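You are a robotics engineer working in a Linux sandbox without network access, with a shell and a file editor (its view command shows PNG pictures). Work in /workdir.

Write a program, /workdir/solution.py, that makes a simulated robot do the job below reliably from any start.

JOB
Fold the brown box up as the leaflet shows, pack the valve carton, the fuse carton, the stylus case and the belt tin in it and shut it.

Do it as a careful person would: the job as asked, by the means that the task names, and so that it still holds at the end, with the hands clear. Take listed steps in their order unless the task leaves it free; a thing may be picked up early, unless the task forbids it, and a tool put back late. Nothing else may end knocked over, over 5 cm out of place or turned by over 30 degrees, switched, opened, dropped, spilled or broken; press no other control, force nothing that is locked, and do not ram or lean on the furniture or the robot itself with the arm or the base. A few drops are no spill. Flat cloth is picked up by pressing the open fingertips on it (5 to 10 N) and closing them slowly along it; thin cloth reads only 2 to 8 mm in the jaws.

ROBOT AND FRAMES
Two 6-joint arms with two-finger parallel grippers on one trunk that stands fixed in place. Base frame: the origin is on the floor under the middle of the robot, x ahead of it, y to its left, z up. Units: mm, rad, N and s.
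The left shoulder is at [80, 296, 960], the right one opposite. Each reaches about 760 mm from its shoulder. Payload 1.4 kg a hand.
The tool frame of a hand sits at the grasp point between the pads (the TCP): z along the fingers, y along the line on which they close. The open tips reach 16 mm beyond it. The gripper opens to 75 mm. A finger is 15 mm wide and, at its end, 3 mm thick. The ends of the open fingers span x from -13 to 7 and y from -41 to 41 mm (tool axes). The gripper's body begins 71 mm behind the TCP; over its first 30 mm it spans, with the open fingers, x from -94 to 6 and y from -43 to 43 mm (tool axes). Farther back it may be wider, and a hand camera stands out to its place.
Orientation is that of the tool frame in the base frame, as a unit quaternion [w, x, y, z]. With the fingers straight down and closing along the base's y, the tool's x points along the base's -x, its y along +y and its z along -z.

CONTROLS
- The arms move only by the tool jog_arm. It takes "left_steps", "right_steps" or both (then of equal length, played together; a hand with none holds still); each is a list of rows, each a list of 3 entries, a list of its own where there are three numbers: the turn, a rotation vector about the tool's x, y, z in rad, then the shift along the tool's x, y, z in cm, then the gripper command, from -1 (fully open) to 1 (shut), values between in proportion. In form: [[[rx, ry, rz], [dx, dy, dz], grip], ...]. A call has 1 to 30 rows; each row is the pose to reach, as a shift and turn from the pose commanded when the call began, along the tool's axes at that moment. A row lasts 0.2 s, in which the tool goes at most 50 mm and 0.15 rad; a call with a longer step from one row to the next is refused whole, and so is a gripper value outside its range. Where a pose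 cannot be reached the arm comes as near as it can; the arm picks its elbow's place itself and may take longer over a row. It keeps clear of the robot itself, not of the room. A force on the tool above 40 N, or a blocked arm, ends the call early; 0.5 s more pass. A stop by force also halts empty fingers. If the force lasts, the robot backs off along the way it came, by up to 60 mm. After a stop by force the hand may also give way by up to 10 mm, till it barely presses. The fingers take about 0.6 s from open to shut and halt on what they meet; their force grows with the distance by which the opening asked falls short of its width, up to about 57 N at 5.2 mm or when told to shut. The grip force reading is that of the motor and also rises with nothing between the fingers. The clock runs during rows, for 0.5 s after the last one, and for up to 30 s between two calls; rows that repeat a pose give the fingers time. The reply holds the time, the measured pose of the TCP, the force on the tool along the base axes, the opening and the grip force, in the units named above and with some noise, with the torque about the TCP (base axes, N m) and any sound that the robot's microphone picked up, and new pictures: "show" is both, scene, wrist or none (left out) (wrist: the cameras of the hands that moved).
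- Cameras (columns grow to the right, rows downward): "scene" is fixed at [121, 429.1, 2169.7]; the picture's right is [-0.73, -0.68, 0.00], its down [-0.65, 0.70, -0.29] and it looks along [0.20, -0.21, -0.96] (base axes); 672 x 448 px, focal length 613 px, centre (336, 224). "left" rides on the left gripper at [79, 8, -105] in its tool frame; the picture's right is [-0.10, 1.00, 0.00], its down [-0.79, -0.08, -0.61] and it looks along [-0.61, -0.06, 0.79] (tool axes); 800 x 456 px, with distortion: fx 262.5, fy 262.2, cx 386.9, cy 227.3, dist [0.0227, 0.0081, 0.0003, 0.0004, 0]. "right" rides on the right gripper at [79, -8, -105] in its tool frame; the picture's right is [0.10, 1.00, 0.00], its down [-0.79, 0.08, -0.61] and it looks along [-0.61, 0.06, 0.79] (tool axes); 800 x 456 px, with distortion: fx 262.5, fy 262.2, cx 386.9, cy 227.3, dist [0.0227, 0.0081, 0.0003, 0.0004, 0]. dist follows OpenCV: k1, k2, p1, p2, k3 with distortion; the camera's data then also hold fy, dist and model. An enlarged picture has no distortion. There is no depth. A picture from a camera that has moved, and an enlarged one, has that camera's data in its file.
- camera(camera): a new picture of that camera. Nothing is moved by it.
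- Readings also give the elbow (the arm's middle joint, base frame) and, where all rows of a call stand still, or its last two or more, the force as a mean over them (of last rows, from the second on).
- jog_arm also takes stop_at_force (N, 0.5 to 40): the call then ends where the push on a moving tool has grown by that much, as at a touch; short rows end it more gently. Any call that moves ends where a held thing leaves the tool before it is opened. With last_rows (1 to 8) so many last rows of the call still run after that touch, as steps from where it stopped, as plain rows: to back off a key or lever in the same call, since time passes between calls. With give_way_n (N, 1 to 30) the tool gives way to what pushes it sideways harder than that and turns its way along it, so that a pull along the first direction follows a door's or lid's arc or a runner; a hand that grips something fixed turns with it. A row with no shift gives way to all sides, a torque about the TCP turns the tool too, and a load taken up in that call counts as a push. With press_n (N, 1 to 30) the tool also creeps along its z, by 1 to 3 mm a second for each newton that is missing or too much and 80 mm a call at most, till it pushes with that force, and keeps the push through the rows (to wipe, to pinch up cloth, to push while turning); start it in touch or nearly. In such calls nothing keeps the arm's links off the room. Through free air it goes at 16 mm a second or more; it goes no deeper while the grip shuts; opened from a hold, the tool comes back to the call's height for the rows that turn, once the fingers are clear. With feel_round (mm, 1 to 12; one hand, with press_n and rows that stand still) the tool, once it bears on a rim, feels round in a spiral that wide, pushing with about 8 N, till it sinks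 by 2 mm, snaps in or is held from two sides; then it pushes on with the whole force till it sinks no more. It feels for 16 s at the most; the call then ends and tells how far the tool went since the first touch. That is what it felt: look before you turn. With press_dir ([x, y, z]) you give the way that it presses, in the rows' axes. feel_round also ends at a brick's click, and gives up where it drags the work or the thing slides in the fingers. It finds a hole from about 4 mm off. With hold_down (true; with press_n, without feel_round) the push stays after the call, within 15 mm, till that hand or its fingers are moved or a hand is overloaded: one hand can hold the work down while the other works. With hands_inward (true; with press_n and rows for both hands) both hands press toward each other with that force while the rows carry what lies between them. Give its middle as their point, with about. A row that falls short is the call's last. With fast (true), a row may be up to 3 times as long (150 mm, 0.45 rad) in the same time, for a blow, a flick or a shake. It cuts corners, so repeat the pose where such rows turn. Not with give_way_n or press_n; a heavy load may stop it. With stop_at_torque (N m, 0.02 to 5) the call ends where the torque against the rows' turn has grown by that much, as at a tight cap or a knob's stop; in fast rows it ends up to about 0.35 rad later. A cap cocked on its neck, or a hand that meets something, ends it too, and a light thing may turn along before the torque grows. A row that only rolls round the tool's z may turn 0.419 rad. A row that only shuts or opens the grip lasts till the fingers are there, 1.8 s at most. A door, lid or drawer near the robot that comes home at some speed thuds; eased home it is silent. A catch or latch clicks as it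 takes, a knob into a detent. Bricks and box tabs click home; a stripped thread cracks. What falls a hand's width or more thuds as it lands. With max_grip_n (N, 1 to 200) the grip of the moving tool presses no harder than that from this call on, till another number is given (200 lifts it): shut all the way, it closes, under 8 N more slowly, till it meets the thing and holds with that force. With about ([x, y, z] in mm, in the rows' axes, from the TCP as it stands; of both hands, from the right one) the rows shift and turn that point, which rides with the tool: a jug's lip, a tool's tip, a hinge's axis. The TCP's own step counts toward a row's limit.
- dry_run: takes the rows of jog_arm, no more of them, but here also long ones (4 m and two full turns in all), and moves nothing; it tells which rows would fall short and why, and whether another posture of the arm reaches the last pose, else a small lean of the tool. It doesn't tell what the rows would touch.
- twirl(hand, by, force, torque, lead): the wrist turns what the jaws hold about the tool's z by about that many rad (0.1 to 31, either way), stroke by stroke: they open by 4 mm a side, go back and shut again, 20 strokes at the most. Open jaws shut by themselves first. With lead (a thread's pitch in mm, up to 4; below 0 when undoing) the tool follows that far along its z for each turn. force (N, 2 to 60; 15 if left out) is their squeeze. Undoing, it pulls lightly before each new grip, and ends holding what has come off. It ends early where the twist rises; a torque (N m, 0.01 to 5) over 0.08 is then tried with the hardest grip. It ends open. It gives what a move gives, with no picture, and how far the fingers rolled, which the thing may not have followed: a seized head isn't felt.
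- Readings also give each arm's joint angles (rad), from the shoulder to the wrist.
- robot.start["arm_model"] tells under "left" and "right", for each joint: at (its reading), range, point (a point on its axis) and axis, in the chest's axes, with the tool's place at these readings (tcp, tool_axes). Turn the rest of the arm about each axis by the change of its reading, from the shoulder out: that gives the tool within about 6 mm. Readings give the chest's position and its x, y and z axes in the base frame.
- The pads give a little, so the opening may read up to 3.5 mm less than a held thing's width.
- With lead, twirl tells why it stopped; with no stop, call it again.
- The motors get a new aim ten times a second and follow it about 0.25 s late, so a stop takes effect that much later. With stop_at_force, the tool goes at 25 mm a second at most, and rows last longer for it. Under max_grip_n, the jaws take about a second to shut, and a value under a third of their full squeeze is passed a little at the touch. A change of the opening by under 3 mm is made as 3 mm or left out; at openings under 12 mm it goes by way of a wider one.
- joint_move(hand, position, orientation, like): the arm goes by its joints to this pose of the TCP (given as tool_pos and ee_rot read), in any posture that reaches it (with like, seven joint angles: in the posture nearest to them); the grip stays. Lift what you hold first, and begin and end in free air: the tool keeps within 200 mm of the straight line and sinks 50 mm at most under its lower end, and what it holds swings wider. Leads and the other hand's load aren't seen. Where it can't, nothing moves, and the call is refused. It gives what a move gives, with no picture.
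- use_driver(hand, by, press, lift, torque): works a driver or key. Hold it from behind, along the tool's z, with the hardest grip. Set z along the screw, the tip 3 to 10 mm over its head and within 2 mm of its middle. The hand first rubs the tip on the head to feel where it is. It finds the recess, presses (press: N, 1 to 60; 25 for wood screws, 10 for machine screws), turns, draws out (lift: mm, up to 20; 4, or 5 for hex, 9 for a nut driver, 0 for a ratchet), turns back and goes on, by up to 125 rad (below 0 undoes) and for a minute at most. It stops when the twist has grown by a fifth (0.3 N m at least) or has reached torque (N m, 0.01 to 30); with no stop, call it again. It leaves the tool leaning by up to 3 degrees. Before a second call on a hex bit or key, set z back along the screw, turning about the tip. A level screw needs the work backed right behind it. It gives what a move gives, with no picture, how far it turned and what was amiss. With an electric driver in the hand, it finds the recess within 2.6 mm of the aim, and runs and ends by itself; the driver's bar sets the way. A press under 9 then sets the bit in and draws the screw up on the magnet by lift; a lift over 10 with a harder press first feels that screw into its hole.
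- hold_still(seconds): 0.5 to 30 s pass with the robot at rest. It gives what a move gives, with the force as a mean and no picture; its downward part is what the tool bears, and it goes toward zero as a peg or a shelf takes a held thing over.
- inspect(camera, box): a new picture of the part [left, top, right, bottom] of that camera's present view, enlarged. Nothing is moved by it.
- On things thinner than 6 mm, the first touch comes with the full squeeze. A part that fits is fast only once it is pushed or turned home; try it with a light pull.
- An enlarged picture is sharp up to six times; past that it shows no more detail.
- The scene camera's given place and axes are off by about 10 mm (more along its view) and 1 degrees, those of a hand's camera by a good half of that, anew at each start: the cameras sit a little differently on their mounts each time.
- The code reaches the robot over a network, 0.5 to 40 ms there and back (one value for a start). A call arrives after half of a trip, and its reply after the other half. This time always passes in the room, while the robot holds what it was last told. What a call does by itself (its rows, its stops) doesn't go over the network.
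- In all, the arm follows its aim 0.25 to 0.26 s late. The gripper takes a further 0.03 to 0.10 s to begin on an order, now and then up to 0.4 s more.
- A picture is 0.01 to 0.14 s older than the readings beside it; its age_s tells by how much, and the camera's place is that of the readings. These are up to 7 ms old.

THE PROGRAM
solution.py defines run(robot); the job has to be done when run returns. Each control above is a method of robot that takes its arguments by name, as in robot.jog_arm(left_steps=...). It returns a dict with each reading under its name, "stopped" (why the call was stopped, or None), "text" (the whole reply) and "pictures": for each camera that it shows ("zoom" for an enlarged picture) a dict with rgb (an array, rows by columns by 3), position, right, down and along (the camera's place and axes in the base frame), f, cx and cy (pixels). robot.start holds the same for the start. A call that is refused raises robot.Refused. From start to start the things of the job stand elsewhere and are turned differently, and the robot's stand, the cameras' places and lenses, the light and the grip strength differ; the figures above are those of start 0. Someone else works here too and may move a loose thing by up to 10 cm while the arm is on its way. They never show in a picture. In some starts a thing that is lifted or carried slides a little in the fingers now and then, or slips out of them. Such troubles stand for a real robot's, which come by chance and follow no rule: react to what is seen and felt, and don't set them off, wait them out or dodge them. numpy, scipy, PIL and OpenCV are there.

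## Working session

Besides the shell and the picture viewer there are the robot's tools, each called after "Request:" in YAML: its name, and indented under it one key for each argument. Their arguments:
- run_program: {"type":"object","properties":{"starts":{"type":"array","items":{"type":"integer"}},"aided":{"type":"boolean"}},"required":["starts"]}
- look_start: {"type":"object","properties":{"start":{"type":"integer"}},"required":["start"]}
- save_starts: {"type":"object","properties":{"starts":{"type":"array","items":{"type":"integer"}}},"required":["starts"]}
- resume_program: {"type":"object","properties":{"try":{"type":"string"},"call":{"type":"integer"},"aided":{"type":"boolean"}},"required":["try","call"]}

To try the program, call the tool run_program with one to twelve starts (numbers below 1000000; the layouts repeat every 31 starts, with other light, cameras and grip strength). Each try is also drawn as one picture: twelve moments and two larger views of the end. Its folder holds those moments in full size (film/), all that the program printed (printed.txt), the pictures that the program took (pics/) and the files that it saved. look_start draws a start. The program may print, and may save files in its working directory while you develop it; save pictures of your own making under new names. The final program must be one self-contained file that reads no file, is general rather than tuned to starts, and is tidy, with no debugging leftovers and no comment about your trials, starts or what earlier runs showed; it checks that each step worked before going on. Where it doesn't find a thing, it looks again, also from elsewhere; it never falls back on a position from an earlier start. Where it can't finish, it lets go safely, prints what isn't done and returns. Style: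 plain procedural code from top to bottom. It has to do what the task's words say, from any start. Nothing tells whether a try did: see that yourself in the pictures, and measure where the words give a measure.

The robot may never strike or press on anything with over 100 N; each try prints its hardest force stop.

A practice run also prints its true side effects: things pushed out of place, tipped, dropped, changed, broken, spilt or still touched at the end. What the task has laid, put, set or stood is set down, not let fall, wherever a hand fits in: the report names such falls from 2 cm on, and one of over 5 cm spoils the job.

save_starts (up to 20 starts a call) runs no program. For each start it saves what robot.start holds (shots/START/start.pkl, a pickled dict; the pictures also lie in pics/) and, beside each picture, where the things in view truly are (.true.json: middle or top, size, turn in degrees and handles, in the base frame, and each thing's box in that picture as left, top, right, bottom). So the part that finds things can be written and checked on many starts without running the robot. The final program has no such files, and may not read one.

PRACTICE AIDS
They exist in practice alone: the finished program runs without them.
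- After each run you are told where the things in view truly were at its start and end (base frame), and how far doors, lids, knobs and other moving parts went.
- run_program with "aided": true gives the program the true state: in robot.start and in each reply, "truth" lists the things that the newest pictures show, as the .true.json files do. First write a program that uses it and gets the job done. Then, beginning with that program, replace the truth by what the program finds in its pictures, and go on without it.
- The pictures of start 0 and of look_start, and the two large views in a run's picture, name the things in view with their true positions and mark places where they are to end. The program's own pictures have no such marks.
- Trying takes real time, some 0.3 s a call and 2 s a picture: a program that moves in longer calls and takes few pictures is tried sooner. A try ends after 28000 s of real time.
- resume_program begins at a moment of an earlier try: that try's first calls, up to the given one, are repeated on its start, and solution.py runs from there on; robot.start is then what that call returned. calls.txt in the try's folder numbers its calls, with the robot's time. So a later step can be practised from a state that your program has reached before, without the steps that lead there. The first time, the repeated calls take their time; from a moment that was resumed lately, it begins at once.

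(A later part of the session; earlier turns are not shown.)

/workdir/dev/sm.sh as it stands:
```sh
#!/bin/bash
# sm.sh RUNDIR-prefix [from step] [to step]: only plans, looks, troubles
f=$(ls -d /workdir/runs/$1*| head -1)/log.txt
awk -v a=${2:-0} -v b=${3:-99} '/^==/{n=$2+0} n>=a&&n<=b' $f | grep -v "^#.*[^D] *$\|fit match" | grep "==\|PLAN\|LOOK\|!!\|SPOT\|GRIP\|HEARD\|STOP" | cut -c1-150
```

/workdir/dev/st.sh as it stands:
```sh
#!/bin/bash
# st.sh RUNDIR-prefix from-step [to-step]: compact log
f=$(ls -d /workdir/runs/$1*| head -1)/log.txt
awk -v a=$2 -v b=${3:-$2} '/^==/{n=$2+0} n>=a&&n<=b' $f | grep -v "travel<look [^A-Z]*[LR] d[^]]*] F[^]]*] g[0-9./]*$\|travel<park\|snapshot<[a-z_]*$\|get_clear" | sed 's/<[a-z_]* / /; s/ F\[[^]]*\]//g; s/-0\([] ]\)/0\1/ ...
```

```bash
cd /workdir; dev/st.sh 090_start19 13 13; dev/sm.sh 090_start4 11 15; dev/st.sh 090_start4 13 13;  dev/st.sh 090_start4 15 15; dev/sm.sh 090_start28 11 11
```

```text
== 13 pack the stylus case
   PLAN [377 148 -11] margin 26 worth -5 
   GRIP slant 28 z [47 0 -88] margin 26
#435 travel R d[-2 -1 -2] g74 
   SPOT stylus case [0.86] [350 -96 104] err [0 -8 0 0]
#437 pick_up R d[-2 -1 -1] g51 
#438 set_jaws R d[-2 -1 -2] g29.4/18 stylus[348 -89 760 103 0]
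#439 carry_to R d[1 3 0] g29.4/18 stylus[380 136 810 78 0]
   fit match 0.75 support 79 doubt 0.2 {}
#441 pack R d[0 0 0] g29.4/19
#442 set_down R d[0 3 4] g29.4/18 stylus[381 140 753 79 0]
#443 set_jaws R d[1 3 4] g43 
#444 set_down R d[-2 0 -1] g43 
#445 set_jaws R d[-1 0 -1] g74 
   SPOT stylus case [0.9] [378 142 78] err [-3 2 0 -1]
   PLAN [378 152 -10] margin 26 worth -5 
   GRIP slant 28 z [47 0 -88] margin 26
#447 travel R d[-1 -1 -2] g74 
   SPOT stylus case [0.89] [377 141 80] err [-4 1 0 1]
#449 pick_up R d[-1 -1 -1] g52 
#450 set_jaws R d[-2 -1 -4] g29.4/19 stylus[378 141 753 80 0]
#451 carry_to R d[-1 0 -3] g29.4/19 stylus[376 132 811 80 0]
   fit match 0.83 support 87 doubt 0.2 {}
#453 pack R d[-1 -1 -4] g29.4/19 stylus[376 130 811 79 0]
#454 set_down R d[-1 -1 -1] g29.4/19 stylus[377 129 754 79 0]
#455 set_jaws R d[-1 -1 -2] g43 
#456 set_down R d[1 0 0] g43 
#457 set_jaws R d[0 0 -1] g74 
   SPOT stylus case [0.85] [376 131 80] err [-1 2 0 1]
== 11 pack the valve carton
   LOOK [418 115 -16] err [2 5 0] LW89/92 LID17/20
   PLAN [418 115 -16] margin 8 worth -5 
   SPOT valve carton [0.92] [423 -55 64] err [-5 1 0 2]
   SPOT fuse carton [0.89, 0.18, -0.09, -0.25, -0.27] [465 -115 50] err [-7 1 0 3]
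   SPOT stylus case [0.93, 0.0] [540 -123 68] err [-10 2 0 0]
   SPOT belt tin [1.0, -0.05, 0.41, -0.09, 0.36] [589 -185 0] err [-7 7 0 -56]
   GRIP slant 28 z [47 0 -88] margin 26
   SPOT valve carton [0.93, 0.78] [425 -55 62] err [-3 1 0 0]
   SPOT valve carton [0.94, 0.66] [365 144 76] err [-0 9 -0 1]
== 12 pack the fuse carton
   PLAN [414 117 -15] margin 4 worth -5 
   GRIP slant 28 z [47 0 -88] margin 26
   SPOT fuse carton [0.84, 0.83] [467 -116 48] err [-5 0 0 1]
   SPOT fuse carton [0.95, 0.66] [473 118 74] err [0 8 -0 0]
== 13 pack the stylus case
   LOOK [439 144 -24] err [2 6 0] LW89/92
   PLAN [439 144 -24] margin 26 worth -12 
   GRIP slant 38 z [62 0 -79] margin 26
   SPOT stylus case [0.8] [549 -125 70] err [-1 0 0 2]
   SPOT stylus case [0.9] [430 132 64] err [-2 7 -0 0]
== 14 pack the belt tin
   PLAN [436 147 -24] margin 24 worth -12 
   GRIP slant 38 z [53 -31 -79] margin 26
   SPOT belt tin [0.95, -0.19] [594 -185 0] err [-2 7 0 -56]
   SPOT belt tin [0.98, 0.11, 0.25] [456 187 0] err [2 10 0 28]
== 15 shut the lid
   LOOK [445 143 -10] err [3 6 1] LW89/92
   PLAN [445 143 -10] margin 26 worth 0 
   LOOK [436 132 -11] err [-2 5 -0] RW90/95
== 13 pack the stylus case
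#492 travel L d[0 1 0] g32 
#493 take_hold L d[-1 1 0] g32 
#494 set_jaws L d[-2 2 -1] g2.0/60 brown[412 109 742 -17 0] valve[362 136 755 -105 0] fuse[469 111 755 -107 0]
#495 slide_to L d[-2 1 -1] g2.0/60 brown[436 136 742 -24 1] valve[390 169 756 -113 1] fuse[493 130 756 -114 1]
#496 set_jaws L d[-1 0 0] g30 
#497 leave_hold L d[2 -1 2] g30 
   fit match 0.79 support 151 doubt 0.2 {}
   LOOK [439 144 -24] err [2 6 0] LW89/92
   PLAN [439 144 -24] margin 26 worth -12 
   GRIP slant 38 z [62 0 -79] margin 26
#501 travel R d[-1 1 -1] g74 
   SPOT stylus case [0.8] [549 -125 70] err [-1 0 0 2]
#503 pick_up R d[0 -1 0] g51 
#504 set_jaws R d[-1 0 -4] g29.7/18
#505 carry_to R d[-2 -1 0] g29.7/18 stylus[433 122 811 -115 9]
   fit match 0.66 support 77 doubt 0.2 {}
#507 pack R d[0 -1 1] g29.7/17 stylus[431 125 810 -116 9]
#508 set_down R d[0 1 6] g29.7/17 stylus[432 126 756 -116 9]
#509 set_jaws R d[0 -1 0] g43 stylus[432 125 753 -116 0]
#510 set_down R d[0 1 2] g43 
#511 set_jaws R d[0 1 1] g74 
   SPOT stylus case [0.9] [430 132 64] err [-2 7 0 0]
== 15 shut the lid
#526 travel L d[-1 0 -2] g32 
#527 take_hold L d[-1 1 -1] g32 
#528 set_jaws L d[0 0 -2] g2.0/60 brown[434 137 742 -24 0] valve[388 170 755 -112 0] fuse[490 132 755 -114 0] stylus[430 126 753 -
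#529 slide_to L d[1 0 -1] g2.0/60 brown[442 135 742 -11 0] valve[390 156 755 -99 0] fuse[498 143 755 -101 0] stylus[440 123 754 -1
#530 set_jaws L d[1 0 -1] g30 
#531 leave_hold L d[1 -1 1] g30 
   fit match 0.73 support 152 doubt 0.3 {}
   LOOK [445 143 -10] err [3 6 1] LW89/92
   PLAN [445 143 -10] margin 26 worth 0 
#534 travel L d[-1 1 -2] g0.0/46
#535 shut_lid L d[-1 0 -2] g0.0/46
#536 travel R d[-2 1 -1] g0.0/45
#537 shut_lid R d[-3 0 -5] g0.0/45
#538 shut_lid L d[-2 -4 -1] g0.0/46 LID40 BW84
#539 shut_lid L d[-5 1 -5] g60 BW90 LID60 LB90 RB90
#540 shut_lid R d[0 1 1] g0.0/44
#541 shut_lid R d[0 6 2] g0.0/45 L d[-5 -2 -5] g60 FL98 LID62
#542 shut_lid R d[-1 0 -3] g0.0/45 L d[-6 -1 -5] g57 FL113 LID73
#543 shut_lid R d[2 1 -7] g0.0/45 L d[-6 5 -3] g55.1/2 FL110 BW86 LID84
#544 shut_lid R d[-1 -1 -3] g0.0/45 L d[-9 -7 -5] g54 brown[436 125 741 -11 0] valve[384 144 755 -100 0] fuse[492 128 755 -102 0] 
#545 shut_lid L d[0 -3 1] g54 BW88 LB89
   fit match 0.60 support 97 doubt 0.6 {}
   fit match 0.39 support 78 doubt 0.5 {'LID': (20, 10.0), 'FL': (62, 10.0)}
   fit match 0.37 support 76 doubt 0.5 {'LID': (35, 4.4), 'FL': (62, 10.0)}
   fit match 0.39 support 74 doubt 0.5 {'LID': (52, 4.4), 'FL': (62, 8.0)}
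   LOOK [436 132 -11] err [-2 5 0] RW90/95
== 11 pack the valve carton
   LOOK [383 114 -2] err [0 -0 1]
   PLAN [383 114 -2] margin 26 worth -5 
   SPOT valve carton [0.94] [357 -71 90] err [-5 -4 0 2]
   SPOT fuse carton [0.84, 0.19, -0.02, -0.08, -0.05] [420 -107 76] err [-8 -5 0 3]
   SPOT stylus case [0.92, 0.0] [489 -81 96] err [-13 -5 0 2]
   SPOT belt tin [0.98, -0.3, -0.28, -0.05, -0.39] [561 -117 0] err [-12 -1 0 -82]
   GRIP slant 28 z [47 0 -88] margin 26
   SPOT valve carton [0.91, 0.79] [361 -73 90] err [-1 -6 0 2]
   SPOT valve carton [0.95, 0.72] [326 135 86] err [-1 6 -0 0]
```

```bash
cd /workdir; cat src/d_survey.py
```

```text
# ---------------------------------------------------------------- calibration and the map of the table

USUAL_ERRORS = np.array([0.5] * 3 + [2.5] * 3 + [15] * 3 + [5, 5, 8] + [0.5] * 3)
FLAT = {name: 0.0 for name in NAMES[1:]}
MAT_RIM = 28.0
MAP_CELL = 4.0
MAP_X, MAP_Y = np.meshgrid(np.arange(100, 900, MAP_CELL), np.arange(-600, 800, MAP_CELL), indexing='ij')


def small_motion(values):
    return pose(spin(np.radians(values[3:])), values[:3])


def snapshot(hand):
    """A picture, with the readings of both arms and the camera's nominal seat on the hand."""
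    picture = ask('camera', camera=hand)['pictures'][hand]
    axes = Rotation.from_matrix(np.array([picture['right'], picture['down'], picture['along']]).T).as_matrix()
    return SimpleNamespace(hand=hand, picture=picture, joints={name: read_joints(name) for name in HANDS},
                           gaps={name: opening(name) for name in HANDS},
                           seat=inverse(read_pose(hand)) @ pose(axes, picture['position']))


def camera_pose(shot, errors):
    return tips_at(shot.hand, shot.joints[shot.hand], errors) @ shot.seat @ small_motion(errors[9:])


def view_of(shot):
    hands = {name: (tips_at(name, shot.joints[name]), shot.gaps[name]) for name in HANDS}
    return make_view(shot.picture, shot.hand, camera_pose(shot, S.errors[shot.hand]), hands)


def fingertip_corners(shot, mount):
    corners = [(6, sign * (shot.gaps[shot.hand] / 2 + 1.1), 0) for sign in (-1, 1)]
    return moved(inverse(shot.seat @ small_motion(mount)), corners)


def find_fingertips(shots, view):
    """The pixels of the two open fingertips, which stay dark while the scene behind them changes."""
    bright = np.percentile([shot.picture['rgb'].max(2) for shot in shots], 70, axis=0).astype('f4')
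    tips = []
    for column, row in np.rint(project(view, fingertip_corners(shots[0], np.zeros(6)))).astype(int):
        patch = cv2.resize(bright[row - 30:row + 45, column - 30:column + 31], None, fx=4, fy=4, interpolation=cv2.INTER_CUBIC)
        dark = patch < (np.percentile(patch[-60:], 12) + np.median(patch[:60])) / 2
        labels = cv2.connectedComponents(dark.astype('u1'))[1]
        rows, columns = np.nonzero(labels == np.bincount(labels[-8:][dark[-8:]], minlength=1).argmax())
        top = rows < rows.min() + 10
        tips.append((np.array([columns[top].mean(), rows[top].mean()]) + 0.5) / 4 + [column - 30.5, row - 30.5])
    return np.array(tips)


def solve_calibration(shots, fingertips, moved_at):
    """The errors of arms and cameras, and the blank's pose (anew from shot moved_at on), that suit the shots."""
    def misfit(values):
        arms = dict(zip(HANDS, values[:30].reshape(2, 15)))
        errors = [values[:30] / np.tile(USUAL_ERRORS, 2), (values[30:33] - values[33:]) / 100]
        for hand, q in S.first_joints.items():
            errors.append((tips_at(hand, q, arms[hand]) - as_read(hand, q))[:3, 3] / 5)
        for index, shot in enumerate(shots):
            blank = on_table(*(values[30:33] if index < moved_at else values[33:]))
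            error = inverse(camera_pose(shot, arms[shot.hand]) @ shot.seen) @ blank
            error = shot.weights @ np.r_[error[:3, 3], np.degrees(spin_of(error[:3, :3]))]
            errors.append(error / (1 + error @ error / 100) ** 0.4)
        for hand, (shot, view, pixels) in fingertips.items():
            errors.append((project(view, fingertip_corners(shot, arms[hand][9:])) - pixels).ravel())
        return np.concatenate(errors)

    start = [S.errors[hand] for hand in HANDS] + [planar(S.box)] * 2
    return least_squares(misfit, np.concatenate(start), loss='soft_l1', f_scale=3, max_nfev=12, ftol=1e-3)


def calibrate(shots, fingertips):
    best = solve_calibration(shots, fingertips, 0)
    if best.cost > 4 * len(shots) + 30:
        other = min((solve_calibration(shots, fingertips, k) for k in range(1, len(shots))), key=lambda fit: fit.cost, default=best)
        best = other if other.cost < best.cost - 20 else best
    for hand, values in zip(HANDS, best.x[:30].reshape(2, 15)):
        S.errors[hand] = values
        S.aim[hand] = way(tips_at(hand, S.joints[hand]), S.aim[hand].gap)
    S.box = on_table(*best.x[33:])
    return best.cost


def sight_blank(hand, searches, least):
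    """A shot in which the flat blank matches by least or more, with its pose in the camera and how sure that is."""
    shot, fits = snapshot(hand), []
    view = view_of(shot)
    for reach, swing, step in searches:
        guess = search_pose(view, S.box, FLAT, reach, swing, step)
        fits.append(fit_box(view, guess, FLAT, {}, [30, 30, 30, 5, 5, 8], (24, 24, 16, 12, 8, 5, 4, 3, 3)[0 if step > 5 else 3:]))
        if fits[-1].match > 0.6 and fits[-1].support > 80:
            break
    fit = max(fits, key=lambda fit: fit.match * fit.support)
    if fit.match < least or fit.support < 80:
        return None
    _, points, axes = linkage(hand, shot.joints[hand])
    play_of_joints = np.c_[np.cross(axes, fit.box[:3, 3] - points) @ fit.box[:3, :3], np.degrees(axes @ fit.box[:3, :3])]
    spread = 0.0025 ** 2 * play_of_joints.T @ play_of_joints + np.linalg.inv(fit.known) + np.diag([0.2] * 3 + [0.003] * 3)
    shot.seen, shot.weights = inverse(view.pose) @ fit.box, np.linalg.cholesky(np.linalg.inv(spread)).T
    S.box = on_table(*planar(fit.box))
    return shot


def viewpoint(hand, target, roll=0, lean=0, sideways=0, height=180):
    """A reachable pose from which the hand's camera sees the target in the free part of its picture."""
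    azimuth = outward(hand, target)
    for extra in (0, -8, 8, -16, 16, -24, -32, -40):
        T = turn(heading(azimuth), sideways) @ hand_pose(ZERO, azimuth + 180 + roll, lean + extra, azimuth)
        eye, ray = moved(T, [79, 0, -121]), T[:3, :3] @ [-sin(20), 0, cos(20)]
        T = shift(target - eye + ray * (TABLE + height + eye[2] - target[2]) / ray[2]) @ T
        ahead = moved(T, np.vstack(hand_parts(OPEN)))[:, 0]
        T = shift(X * max(190 - ahead.min(), min(0, S.farthest - ahead.max()))) @ T
        if joints_for(hand, T)[1] > 0.1:
            return T
    return None


def find_blank():
    """The first sight of the blank, from high up and from several places if need be."""
    for y, roll in ((170, 0), (260, 45), (60, -45), (330, 0), (0, 0)):
        S.box = on_table(450, y, 0)
        travel('left', viewpoint('left', S.box[:3, 3], roll, height=270), OPEN, 220, WORLD)
        shot = sight_blank('left', [(200, 65, 10)], 0.6)
        if shot:
            return shot
    raise Setback('the flat box was not found')


def take_calibration_shots(hand, shots, fingertips, postures):
    for roll, lean, sideways, height in postures:
        own = [shot for shot in shots if shot.hand == hand]
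        T = viewpoint(hand, moved(S.box, [0, 10 + 40 * SIDE[hand], 0]), roll, lean, sideways, height)
        if T is not None:
            travel(hand, T, OPEN, 130, WORLD)
            shot = sight_blank(hand, [(80, 10, 8) if len(own) < 2 else (24, 4, 4), (140, 40, 10)], 0.6 if len(shots) < 4 else 0.45)
            if shot:
                shots.append(shot)
                calibrate(shots, fingertips)
    own = [shot for shot in shots if shot.hand == hand]
    if len(own) < 4:
        raise Setback(f'the {hand} camera saw the flat box too seldom')
    fingertips[hand] = (own[0], view_of(own[0]), find_fingertips(own, view_of(own[0])))
    calibrate(shots, fingertips)


def table_picture(shots):
    """The table from above, put together from the shots, in colours against that of the mat, which is noted."""
    layers, greys = [], {hand: [] for hand in HANDS}
    for shot in shots:
        view = view_of(shot)
        cells = np.dstack([MAP_X, MAP_Y, MAP_X * 0 + TABLE])
        pixels = project(view, moved(inverse(view.pose), cells))
        blank = np.zeros(MAP_X.shape, 'u1')
        for panel in PANELS.values():
            corners = moved(view.pose @ shot.seen, np.c_[panel.outline, np.zeros(len(panel.outline))])
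            cv2.fillPoly(blank, [np.rint(map_cell(corners)).astype('i4')], 1)
        apart = cv2.distanceTransform(1 - blank, cv2.DIST_L2, 3) * MAP_CELL
        steep = np.linalg.norm(cells - view.pose[:3, 3], axis=2) < 2.6 * (view.pose[2, 3] - TABLE)
        shows = (lookup(view.room, pixels) > 8) & steep
        colour = lookup(cv2.GaussianBlur(view.rgb, (0, 0), 1), pixels) + 3
        round_blank = colour[shows & (apart > 8) & (apart < 40)]
        brown = round_blank[:, 0] / round_blank[:, 2]
        greys[shot.hand].append(np.median(round_blank[brown <= np.median(brown)], 0))
        colour = colour / greys[shot.hand][-1]
        colour[apart < 9] = 1
        layers.append(np.ma.array(colour, mask=np.repeat(~shows[..., None], 3, 2)))
    S.grey = {hand: np.median(greys[hand], 0) for hand in HANDS}
    return np.ma.median(np.ma.array(layers), 0).filled(np.nan)


def map_cell(points):
    return np.stack([points[..., 1] - MAP_Y[0, 0], points[..., 0] - MAP_X[0, 0]], -1) / MAP_CELL


def border_of_mat(brown, places, low, high):
    """Between low and high, the place at which the wooden rim gives way to the mat; a row of brown to each place."""
    step = np.nanmean(np.nan_to_num(np.roll(brown, 2, 0) + np.roll(brown, 4, 0) - np.roll(brown, -2, 0) - np.roll(brown, -4, 0)), 1)
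    sharp = np.nan_to_num(np.roll(brown, 1, 0) - np.roll(brown, -1, 0)).mean(1)
    return places[np.argmax((step + sharp) * (places > low) * (places < high))]


def foot_of_leaflet(colour):
    """The middle and the azimuth of the line along which the leaflet stands on the mat."""
    light = np.nan_to_num(np.clip(colour[..., 2], 1, 1.6), nan=1)
    x, y = np.mgrid[520:860:4, -100:480:20].reshape(2, -1, 1)
    along, best = np.linspace(-200, 200, 30), (-np.inf,)
    for yaw in range(-24, 25, 2):
        line = np.dstack([x - along * sin(yaw), y + along * cos(yaw)])
        step = sum(np.sign(k) * lookup(light, map_cell(line + [k, 0])) for k in (-12, -5, 5, 12)).mean(1)
        best = max(best, (step.max(), x[step.argmax(), 0], y[step.argmax(), 0], yaw))
    return best[1:]


def distance_from(mask):
    """How far each cell of the map lies outside the mask; below 0 inside it."""
    outside, inside = (cv2.distanceTransform(cells.astype('u1'), cv2.DIST_L2, 5) for cells in (~mask, mask))
    return (outside - inside - 0.5 * np.sign(outside - inside)) * MAP_CELL


def map_table(colour):
    """Finds the table's near and left edge, and how far each place is from the board and from the leaflet."""
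    x, y, _ = planar(S.box)
    brown = np.clip(np.log(colour[..., 0] / colour[..., 2]) / 0.5, 0, 1)
    near = border_of_mat(brown[:, abs(MAP_Y[0] - y - 60) < 260], MAP_X[:, 0], 180, x - 60)
    left = -border_of_mat(brown[(MAP_X[:, 0] > near) & (MAP_X[:, 0] < near + 340), ::-1].T, -MAP_Y[0, ::-1], -760, -y - 200)
    S.near_edge, S.left_edge = near - MAT_RIM, left + MAT_RIM
    foot_x, foot_y, yaw = foot_of_leaflet(colour)
    behind = (MAP_X - foot_x) * cos(yaw) + (MAP_Y - foot_y) * sin(yaw)
    S.from_leaflet = distance_from((behind > 0) & (abs(MAP_Y - foot_y) < 240))
    S.farthest = foot_x - 215 * abs(sin(yaw)) - 20
    wood = (np.nan_to_num(brown, nan=1) > 0.55) | (np.nanmax(abs(np.log(np.nan_to_num(colour, nan=1))), 2) > 0.7)
    wood &= (MAP_X > near + 6) & (MAP_Y < y - 100) & (behind < -10)
    wood = cv2.morphologyEx(wood.astype('u1'), cv2.MORPH_OPEN, np.ones((4, 4), 'u1'))
    board = np.maximum.accumulate(wood[:, ::-1], 1)[:, ::-1] > 0
    first = np.searchsorted(MAP_X[:, 0], near + 12)
    board[first - 12:first] = board[first]
    S.from_board = distance_from(board)


def survey():
    for hand in HANDS:
        anchor(hand, rest_pose(hand))
    shots, fingertips = [find_blank()], {}
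    calibrate(shots, fingertips)
    S.farthest = moved(S.box, EDGES.point)[:, 0].max()
    take_calibration_shots('left', shots, fingertips, [(-80, -10, 0, 230), (80, -10, 0, 230), (95, 0, -25, 130),
                                                       (20, -35, 0, 130), (-95, 0, 25, 130), (0, 22, 0, 130),
                                                       (-30, -15, -35, 120), (30, -15, 35, 120)])
    park('left')
    take_calibration_shots('right', shots, fingertips, [(0, 0, 0, 250), (-75, -20, 0, 220), (75, -20, 0, 220),
                                                        (90, -45, 0, 120), (0, -10, 0, 130), (-30, -25, 30, 130),
                                                        (40, -25, -30, 130)])
    park('right')
    map_table(table_picture(shots))
    return True
```

```bash
cd /workdir; grep -l "left the tool" runs/0[89]*/log.txt; grep -h "left the tool" runs/0[89]*/log.txt | cut -c1-170 | sed 's/F\[[^]]*\]//' | head -30; ls runs/090_start19; head -c 1500 runs/090_start19/printed.txt
```

```text
runs/081_start0/log.txt
runs/082_start14/log.txt
#522 fold_flap L d[-1 2 -7]  g9.3/3 brown[391 162 742 3 0] FL48 STOP stopped in row 14 (left hand): the held thing left the tool; the commanded pose 
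#238 roll_front_wall R d[1 3 1]  g25.2/10 IW63 STOP stopped in row 2 (right hand): the held thing left the tool; the commanded pose 
#241 roll_front_wall R d[2 1 1]  g17.7/0 brown[354 220 741 -8 0] IW107 WT70 STOP stopped in row 2 (right hand): the held thing left the tool; the commanded pose 
calls.txt
film
film.png
log.txt
map.npy
pics
printed.txt
solution.py
states.pkl
While trying to pack the belt tin: a move ended early: row 4 (row 4: the arm would meet the robot's body; short by 6.0 mm and 0.0 rad)
While trying to pack the belt tin: a move ended early: row 4 (row 4: the arm would meet the robot's body; short by 6.0 mm and 0.0 rad)
While trying to pack the belt tin: a move ended early: row 4 (row 4: the arm would meet the robot's body; short by 7.0 mm and 0.0 rad)
While trying to pack the belt tin: a move ended early: row 4 (row 4: the arm would meet the robot's body; short by 6.0 mm and 0.0 rad)
While trying to pack the belt tin: a move ended early: row 4 (row 4: the arm would meet the robot's body; short by 6.0 mm and 0.0 rad)
While trying to pack the belt tin: a move ended early: row 4 (row 4: the arm would meet the robot's body; short by 7.0 mm and 0.0 rad)
Not done: pack the belt tin; shut the lid; press the lid and the tabs home.
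0:37 1:43 2:26 3:59 4:29 5:56 6:4 7:45 8:54 9:22 10:23 11:24 12:12 13:24 14:79 FAILED real 1209s cpu 124s
```

```bash
cd /workdir; cat src/c_box.py
```

```text
# ---------------------------------------------------------------- the box and how it is seen

HALF_CARD = 1.4


def mirrored(outline):
    return [(-x, y) for x, y in reversed(outline)]


def whole(half):
    return half + mirrored(half)


def panel_table():
    """For each panel: its parent, a point on its crease, the azimuth at which it lies from there, its outline."""
    panels = {
        'floor': (None, (0, 0), 0, whole([(96.5, -69), (96.5, 69)])),
        'front wall': ('floor', (0, -69), -90, whole([(97.6, -117), (97.6, -69)])),
        'wall top': ('front wall', (0, -117), -90, whole([(93.4, -124), (93.4, -117)])),
        'inner wall': ('wall top', (0, -124), -90,
                       whole([(35.6, -168), (37.5, -171), (68.3, -171), (70.3, -168), (90.5, -168), (93, -124)])),
        'back wall': ('floor', (0, 69), 90, whole([(96.7, 69), (96.7, 117)])),
        'lid': ('back wall', (0, 117), 90, whole([(92.8, 117), (92.8, 246)])),
        'lid flap': ('lid', (0, 246), 90, whole([(87.9, 246), (76.3, 285.6)])),
    }
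    side = [(96.5, -65.8), (144.5, -65.8), (144.5, 65.8), (96.5, 65.8)]
    back_ear = [(99.8, 65.8), (142.6, 65.8), (142.7, 100.8), (133, 120.6), (99.8, 120.6)]
    front_ear = [(99.6, -124.5), (132.3, -124.5), (142.2, -104.9), (142.3, -65.8), (99.6, -65.8)]
    wing = [(92.2, 122.7), (100.5, 124.8), (108.6, 130.1), (116.4, 138.7), (125, 151.4), (132.8, 167.2), (133, 223),
            (92.2, 239.2)]
    for name, sign in (('left', -1), ('right', 1)):
        flip = mirrored if sign < 0 else list
        panels[name + ' side'] = ('floor', (96.5 * sign, 0), 90 - 90 * sign, flip(side))
        panels[name + ' back ear'] = (name + ' side', (120 * sign, 65.8), 90, flip(back_ear))
        panels[name + ' front ear'] = (name + ' side', (120 * sign, -65.8), -90, flip(front_ear))
        panels[name + ' lid wing'] = ('lid', (92.2 * sign, 192), 90 - 90 * sign, flip(wing))
    return {name: SimpleNamespace(parent=parent, crease=np.r_[crease, HALF_CARD], out=out,
                                  axis=np.cross(heading(out), Z), outline=np.array(outline, float))
            for name, (parent, crease, out, outline) in panels.items()}


PANELS = panel_table()
NAMES = list(PANELS)


def lineage(name):
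    return [] if name == 'floor' else [name] + lineage(PANELS[name].parent)


def edge_table():
    """Points along all outlines of the flat blank, each with its panel, its way, and the crease that it lies on."""
    rows = []
    for index, (name, panel) in enumerate(PANELS.items()):
        creases = [name] * (name != 'floor') + [other for other in NAMES if PANELS[other].parent == name]
        for a, b in zip(panel.outline, np.roll(panel.outline, -1, 0)):
            length = np.linalg.norm(b - a)
            count = int((length - 2) / 4.5) if length > 7.5 else 0
            for share in (np.arange(count) + 0.5) / max(count, 1):
                point, way = np.r_[a + share * (b - a), HALF_CARD], np.r_[(b - a) / length, 0]
                on = [other for other in creases if abs(way @ PANELS[other].axis) > 0.99
                      and abs((point - PANELS[other].crease) @ heading(PANELS[other].out)) < 1]
                rows.append((index, point, way, NAMES.index(on[0]) if on else 0))
    panel, point, way, crease = (np.array(column) for column in zip(*rows))
    return SimpleNamespace(panel=panel, point=point, way=way, crease=crease)


def border_table():
    """For each panel, the lines that bound it as rows of (a, b, c), with a x + b y + c above 0 inside."""
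    table = np.zeros((len(NAMES), 8, 3)) + [0, 0, 99]
    for index, panel in enumerate(PANELS.values()):
        hull = cv2.convexHull(panel.outline.astype('f4'))[:, 0].astype(float)
        inward = unit((np.roll(hull, -1, 0) - hull)[:, ::-1] * [-1, 1])
        table[index, :len(hull)] = np.c_[inward, -(inward * hull).sum(1)]
    return table


EDGES, BORDERS = edge_table(), border_table()
CARRIES = np.array([[name in lineage(other) for other in NAMES] for name in NAMES])


def panel_frames(angles):
    """Where each panel of the flat blank gets to at these crease angles, in the box frame."""
    frames = {'floor': np.eye(4)}
    for name in NAMES[1:]:
        panel = PANELS[name]
        frames[name] = frames[panel.parent] @ turn(panel.axis, angles[name], panel.crease)
    return np.array(list(frames.values()))


def rays_meet_card(frames, eye, points, own):
    """Whether the sight line to each point meets another panel before the point, and whether behind it."""
    R, place = frames[:, :3, :3], frames[:, :3, 3]
    start = np.einsum('pji,pj->pi', R, eye - place)
    ray = (points - eye) @ R
    rise = np.where(abs(ray[..., 2]) < 1e-6, 1e-6, ray[..., 2])
    share = (HALF_CARD - start[:, None, 2]) / rise
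    hit = start[:, None, :2] + share[..., None] * ray[..., :2]
    inside = (hit @ BORDERS[:, :, :2].transpose(0, 2, 1) + BORDERS[:, None, :, 2]).min(2)
    inside[own, np.arange(len(own))] = -99
    beyond = (share - 1) * abs(rise)
    return ((inside > -1) & (share > 0) & (beyond < -2)).any(0), ((inside > -2.5) & (beyond >= -2)).any(0)


def visible_edges(angles, eye, part=None):
    """The edge points that show from eye, in the box frame; clear tells those with no card behind them."""
    frames = panel_frames(angles)
    fold = np.array([90] + [angles[name] for name in NAMES[1:]])[EDGES.crease]
    pick = (fold > 25) & (CARRIES[NAMES.index(part)][EDGES.panel] if part else True)
    panel, on_crease, fold = EDGES.panel[pick], EDGES.crease[pick] > 0, fold[pick]
    R = frames[panel, :3, :3]
    point = np.einsum('nij,nj->ni', R, EDGES.point[pick]) + frames[panel, :3, 3]
    way, face = np.einsum('nij,nj->ni', R, EDGES.way[pick]), R[:, :, 2]
    outward, sight = np.cross(way, face), unit(eye - point)
    facing, cut_shows = (sight * face).sum(1), (sight * outward).sum(1) > 0
    inner = on_crease & (facing > 0)
    layer = np.where(inner, 1, np.sign(facing) * np.where(cut_shows, -1, 1))
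    away = outward * np.maximum(abs(facing), 0.05)[:, None] + face * (0.1 * layer)[:, None]
    point = point + HALF_CARD * (face * layer[:, None] - outward * (inner * np.minimum(fold / 90, 2))[:, None])
    hidden = rays_meet_card(frames, eye, point, panel)[0]
    backed = rays_meet_card(frames, eye, point + 5 * outward * on_crease[:, None], panel)[1]
    keep = ~hidden & (point[:, 2] > -1)
    return SimpleNamespace(point=point[keep], way=way[keep], away=away[keep], panel=panel[keep], frames=frames,
                           clear=(~backed & ~inner)[keep], crease=on_crease[keep])


def project(view, points):
    """The pixels of points given in the camera's frame; points out of its field land outside the picture."""
    depth = np.maximum(points[..., 2], 1.0)
    x, y = np.clip(points[..., 0] / depth, -3, 3), np.clip(points[..., 1] / depth, -3, 3)
    k1, k2, p1, p2, k3 = view.dist
    r = np.minimum(x * x + y * y, 4)
    grow = 1 + r * (k1 + r * (k2 + r * k3))
    x, y = x * grow + 2 * p1 * x * y + p2 * (r + 2 * x * x), y * grow + p1 * (r + 2 * y * y) + 2 * p2 * x * y
    return np.stack([x, y], -1) * view.focal + view.centre


def lookup(image, pixels):
    """The image's values at the nearest pixels, and 0 outside it."""
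    column, row = np.rint(pixels[..., 0]).astype(int), np.rint(pixels[..., 1]).astype(int)
    inside = (column >= 0) & (column < image.shape[1]) & (row >= 0) & (row < image.shape[0])
    values = image[np.where(inside, row, 0), np.where(inside, column, 0)]
    return values * inside.reshape(inside.shape + (1,) * (image.ndim - 2))


def make_view(picture, hand, camera, hands):
    """A picture with its camera's true pose and the mask of where no hand is; hands holds their poses and gaps."""
    rgb = picture['rgb'].astype('f4')
    view = SimpleNamespace(rgb=rgb, hand=hand, pose=camera, dist=picture.get('dist', np.zeros(5)), slopes={},
                           focal=np.array([picture['f'], picture.get('fy', picture['f'])]),
                           centre=np.array([picture['cx'], picture['cy']]) - 0.5)
    view.shades = np.dstack([rgb[..., 0] - 1.15 * rgb[..., 2], rgb.mean(2)])
    covered = np.zeros(rgb.shape[:2], 'u1')
    for name, (T, gap) in hands.items():
        parts = hand_parts(gap)[:3 if name == hand else 5]
        for corners in parts:
            points = moved(inverse(camera) @ T, corners)
            if points[:, 2].max() > 30:
                cv2.fillConvexPoly(covered, cv2.convexHull(np.rint(project(view, points)).astype('i4')), 1)
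    covered[:2], covered[-2:], covered[:, :2], covered[:, -2:] = 1, 1, 1, 1
    view.room = cv2.distanceTransform(1 - covered, cv2.DIST_L2, 3)
    return view


def slopes(view, blur):
    """The gradients of brownness and of brightness, each against the brightness round it, and the free mask."""
    if blur not in view.slopes:
        soft = cv2.GaussianBlur(view.shades, (0, 0), blur)
        down, right = np.gradient(soft, axis=(0, 1))
        scale = 2.5 * blur / (soft[..., 1:] + 15)
        free = (view.room > 4 + blur)[..., None]
        view.slopes[blur] = (np.dstack([right * scale, down * scale]) * free).astype('f4')
    return view.slopes[blur]


def image_edges(view, seen, edges):
    """Pixels, unit normals and lengths of the edge points; seen is the box's pose in the camera, or several."""
    R, place = np.swapaxes(seen[..., :3, :3], -1, -2), seen[..., None, :3, 3]
    pixels = project(view, edges.point @ R + place)
    along = project(view, (edges.point + edges.way) @ R + place) - pixels
    normal = unit(along[..., ::-1] * [1, -1])
    outward = project(view, (edges.point + edges.away) @ R + place) - pixels
    return pixels, normal * np.sign((normal * outward).sum(-1, keepdims=True)), np.linalg.norm(along, axis=-1)


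def edge_score(view, seen, edges, blur):
    """How well the picture bears these edges out."""
    pixels, normal, length = image_edges(view, seen, edges)
    slope = lookup(slopes(view, blur), pixels)
    across = slope[..., :2] * normal[..., :1] + slope[..., 2:] * normal[..., 1:]
    along = slope[..., :2] * normal[..., 1:] - slope[..., 2:] * normal[..., :1]
    outline = np.tanh(-across[..., 0] / 0.25) - np.tanh(abs(along[..., 0]) / 0.25)
    shading = np.tanh(abs(across[..., 1]) / 0.2) - np.tanh(abs(along[..., 1]) / 0.2)
    score = np.where(edges.clear, 0.8 * outline + 0.3 * shading, np.where(edges.crease, 0.25, 0.6) * shading)
    return ((score - 0.15 * slope.any(-1)) * np.minimum(length, 1.0)).sum(-1)


def search_pose(view, box, angles, reach, swing, step):
    """The best pose on a grid round box, reach wide to all sides and turned by up to swing."""
    edges = visible_edges(angles, moved(inverse(box), view.pose[:3, 3]))
    sparse = slice(None, None, 3 if step > 5 else 2)
    edges = SimpleNamespace(**{key: value[sparse] for key, value in vars(edges).items()})
    x, y, yaw = planar(box)
    far = np.linalg.norm(view.pose[:3, 3] - box[:3, 3])
    blur = float(np.clip(np.round(0.7 * step * view.focal[0] / far), 2, 6))
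    dx, dy = np.mgrid[-reach:reach + 1:step, -reach:reach + 1:step].reshape(2, -1)
    best = (-np.inf, box)
    for twist in np.arange(-swing, swing + 0.1, step / 2):
        boxes = on_table(x + dx, y + dy, yaw + twist)
        score = edge_score(view, inverse(view.pose) @ boxes, edges, blur)
        if score.max() > best[0]:
            best = (score.max(), boxes[score.argmax()])
    return best[1]


def search_angle(view, box, angles, name, low, high):
    seen, eye = inverse(view.pose) @ box, moved(inverse(box), view.pose[:3, 3])
    tries = np.arange(low, high + 0.1, 2.5)
    scores = [edge_score(view, seen, visible_edges({**angles, name: angle}, eye, name), 1.5) for angle in tries]
    return tries[np.argmax(scores)]


def nearest_edges(view, pixels, normal, clear, radius):
    """For each pixel, how far along its normal the picture's edge lies, whether there is one, and whether it shows."""
    offsets = np.arange(-radius - 1, radius + 1.1, 0.5)
    grid = (pixels[:, None] + normal[:, None] * offsets[:, None]).astype('f4')
    soft = cv2.GaussianBlur(view.shades, (0, 0), max(0.7, radius / 10))
    profile = cv2.remap(soft, grid[..., 0], grid[..., 1], cv2.INTER_LINEAR, borderMode=cv2.BORDER_REPLICATE)
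    fall = (profile[:, :-2] - profile[:, 2:]) / (profile[..., 1].mean(1) + 15)[:, None, None] * max(1, radius / 8)
    strength = np.where(clear[:, None], fall[..., 0] + 0.25 * abs(fall[..., 1]), abs(fall[..., 1]))
    strength = strength * (lookup(view.room, grid)[:, 1:-1] > 3)
    offsets, rows = offsets[1:-1], np.arange(len(pixels))
    peak = np.clip((strength * (1 - 0.5 * (offsets / radius) ** 2)).argmax(1), 1, len(offsets) - 2)
    before, top, after = (strength[rows, peak + k] for k in (-1, 0, 1))
    offset = offsets[peak] + np.clip(0.25 * (before - after) / np.minimum(before - 2 * top + after, -1e-6), -0.5, 0.5)
    shows = lookup(view.room, pixels) > 6
    return offset, shows & (top > np.where(clear, 0.04, 0.025)) & (top >= np.maximum(before, after)), shows


def fit_box(view, box, angles, slack, pose_slack, radii):
    """Draws the box's pose and the angles named in slack to the picture's edges; the slacks say how far they may go."""
    names, angles, eye = list(slack), dict(angles), view.pose[:3, 3]
    prior = 1 / np.r_[pose_slack, [slack[name] for name in names]] ** 2
    gone = np.zeros(len(prior))
    for radius in radii:
        seen = inverse(view.pose) @ box
        edges = visible_edges(angles, moved(inverse(box), eye))
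        pixels, normal, length = image_edges(view, seen, edges)
        offset, found, shows = nearest_edges(view, pixels, normal, edges.clear, radius)
        motions = [np.broadcast_to(axis, edges.point.shape) for axis in (X, Y, Z)]
        motions += [np.cross(np.radians(axis), edges.point) for axis in (X, Y, Z)]
        for name in names:
            index, panel = NAMES.index(name), PANELS[name]
            frame = edges.frames[index]
            swing = np.cross(np.radians(frame[:3, :3] @ panel.axis), edges.point - moved(frame, panel.crease))
            motions.append(swing * CARRIES[index][edges.panel][:, None])
        nudged = project(view, moved(seen, edges.point + 0.01 * np.array(motions)))
        rates = ((nudged - pixels) * normal).sum(-1).T / 0.01
        trust = found * np.minimum(length, 1) * np.where(edges.clear, 1, np.where(edges.crease, 0.1, 0.3))
        change = np.zeros(len(prior))
        for scale in (radius, radius / 2, radius / 3, radius / 4):
            weight = trust / (1 + ((offset - rates @ change) / scale) ** 2) ** 2 / max(1, radius / 4) ** 2
            known = rates.T @ (rates * weight[:, None])
            change = np.linalg.solve(known + np.diag(prior), rates.T @ (weight * offset) - prior * gone)
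        gone += change
        box = box @ pose(spin(np.radians(change[3:6])), change[:3])
        for name, step in zip(names, change[6:]):
            angles[name] += step
    agrees, counts = found & (abs(offset - rates @ change) < 1.3), shows & edges.clear
    doubt = np.sqrt(np.diag(np.linalg.inv(known + np.diag(prior))))
    return SimpleNamespace(box=box, angles=angles, known=known[:6, :6], doubt=dict(zip(names, doubt[6:])),
                           place_doubt=doubt[[0, 1, 5]].max(), support=(agrees & counts).sum(),
                           match=(agrees & counts).sum() / max(counts.sum(), 1))
```

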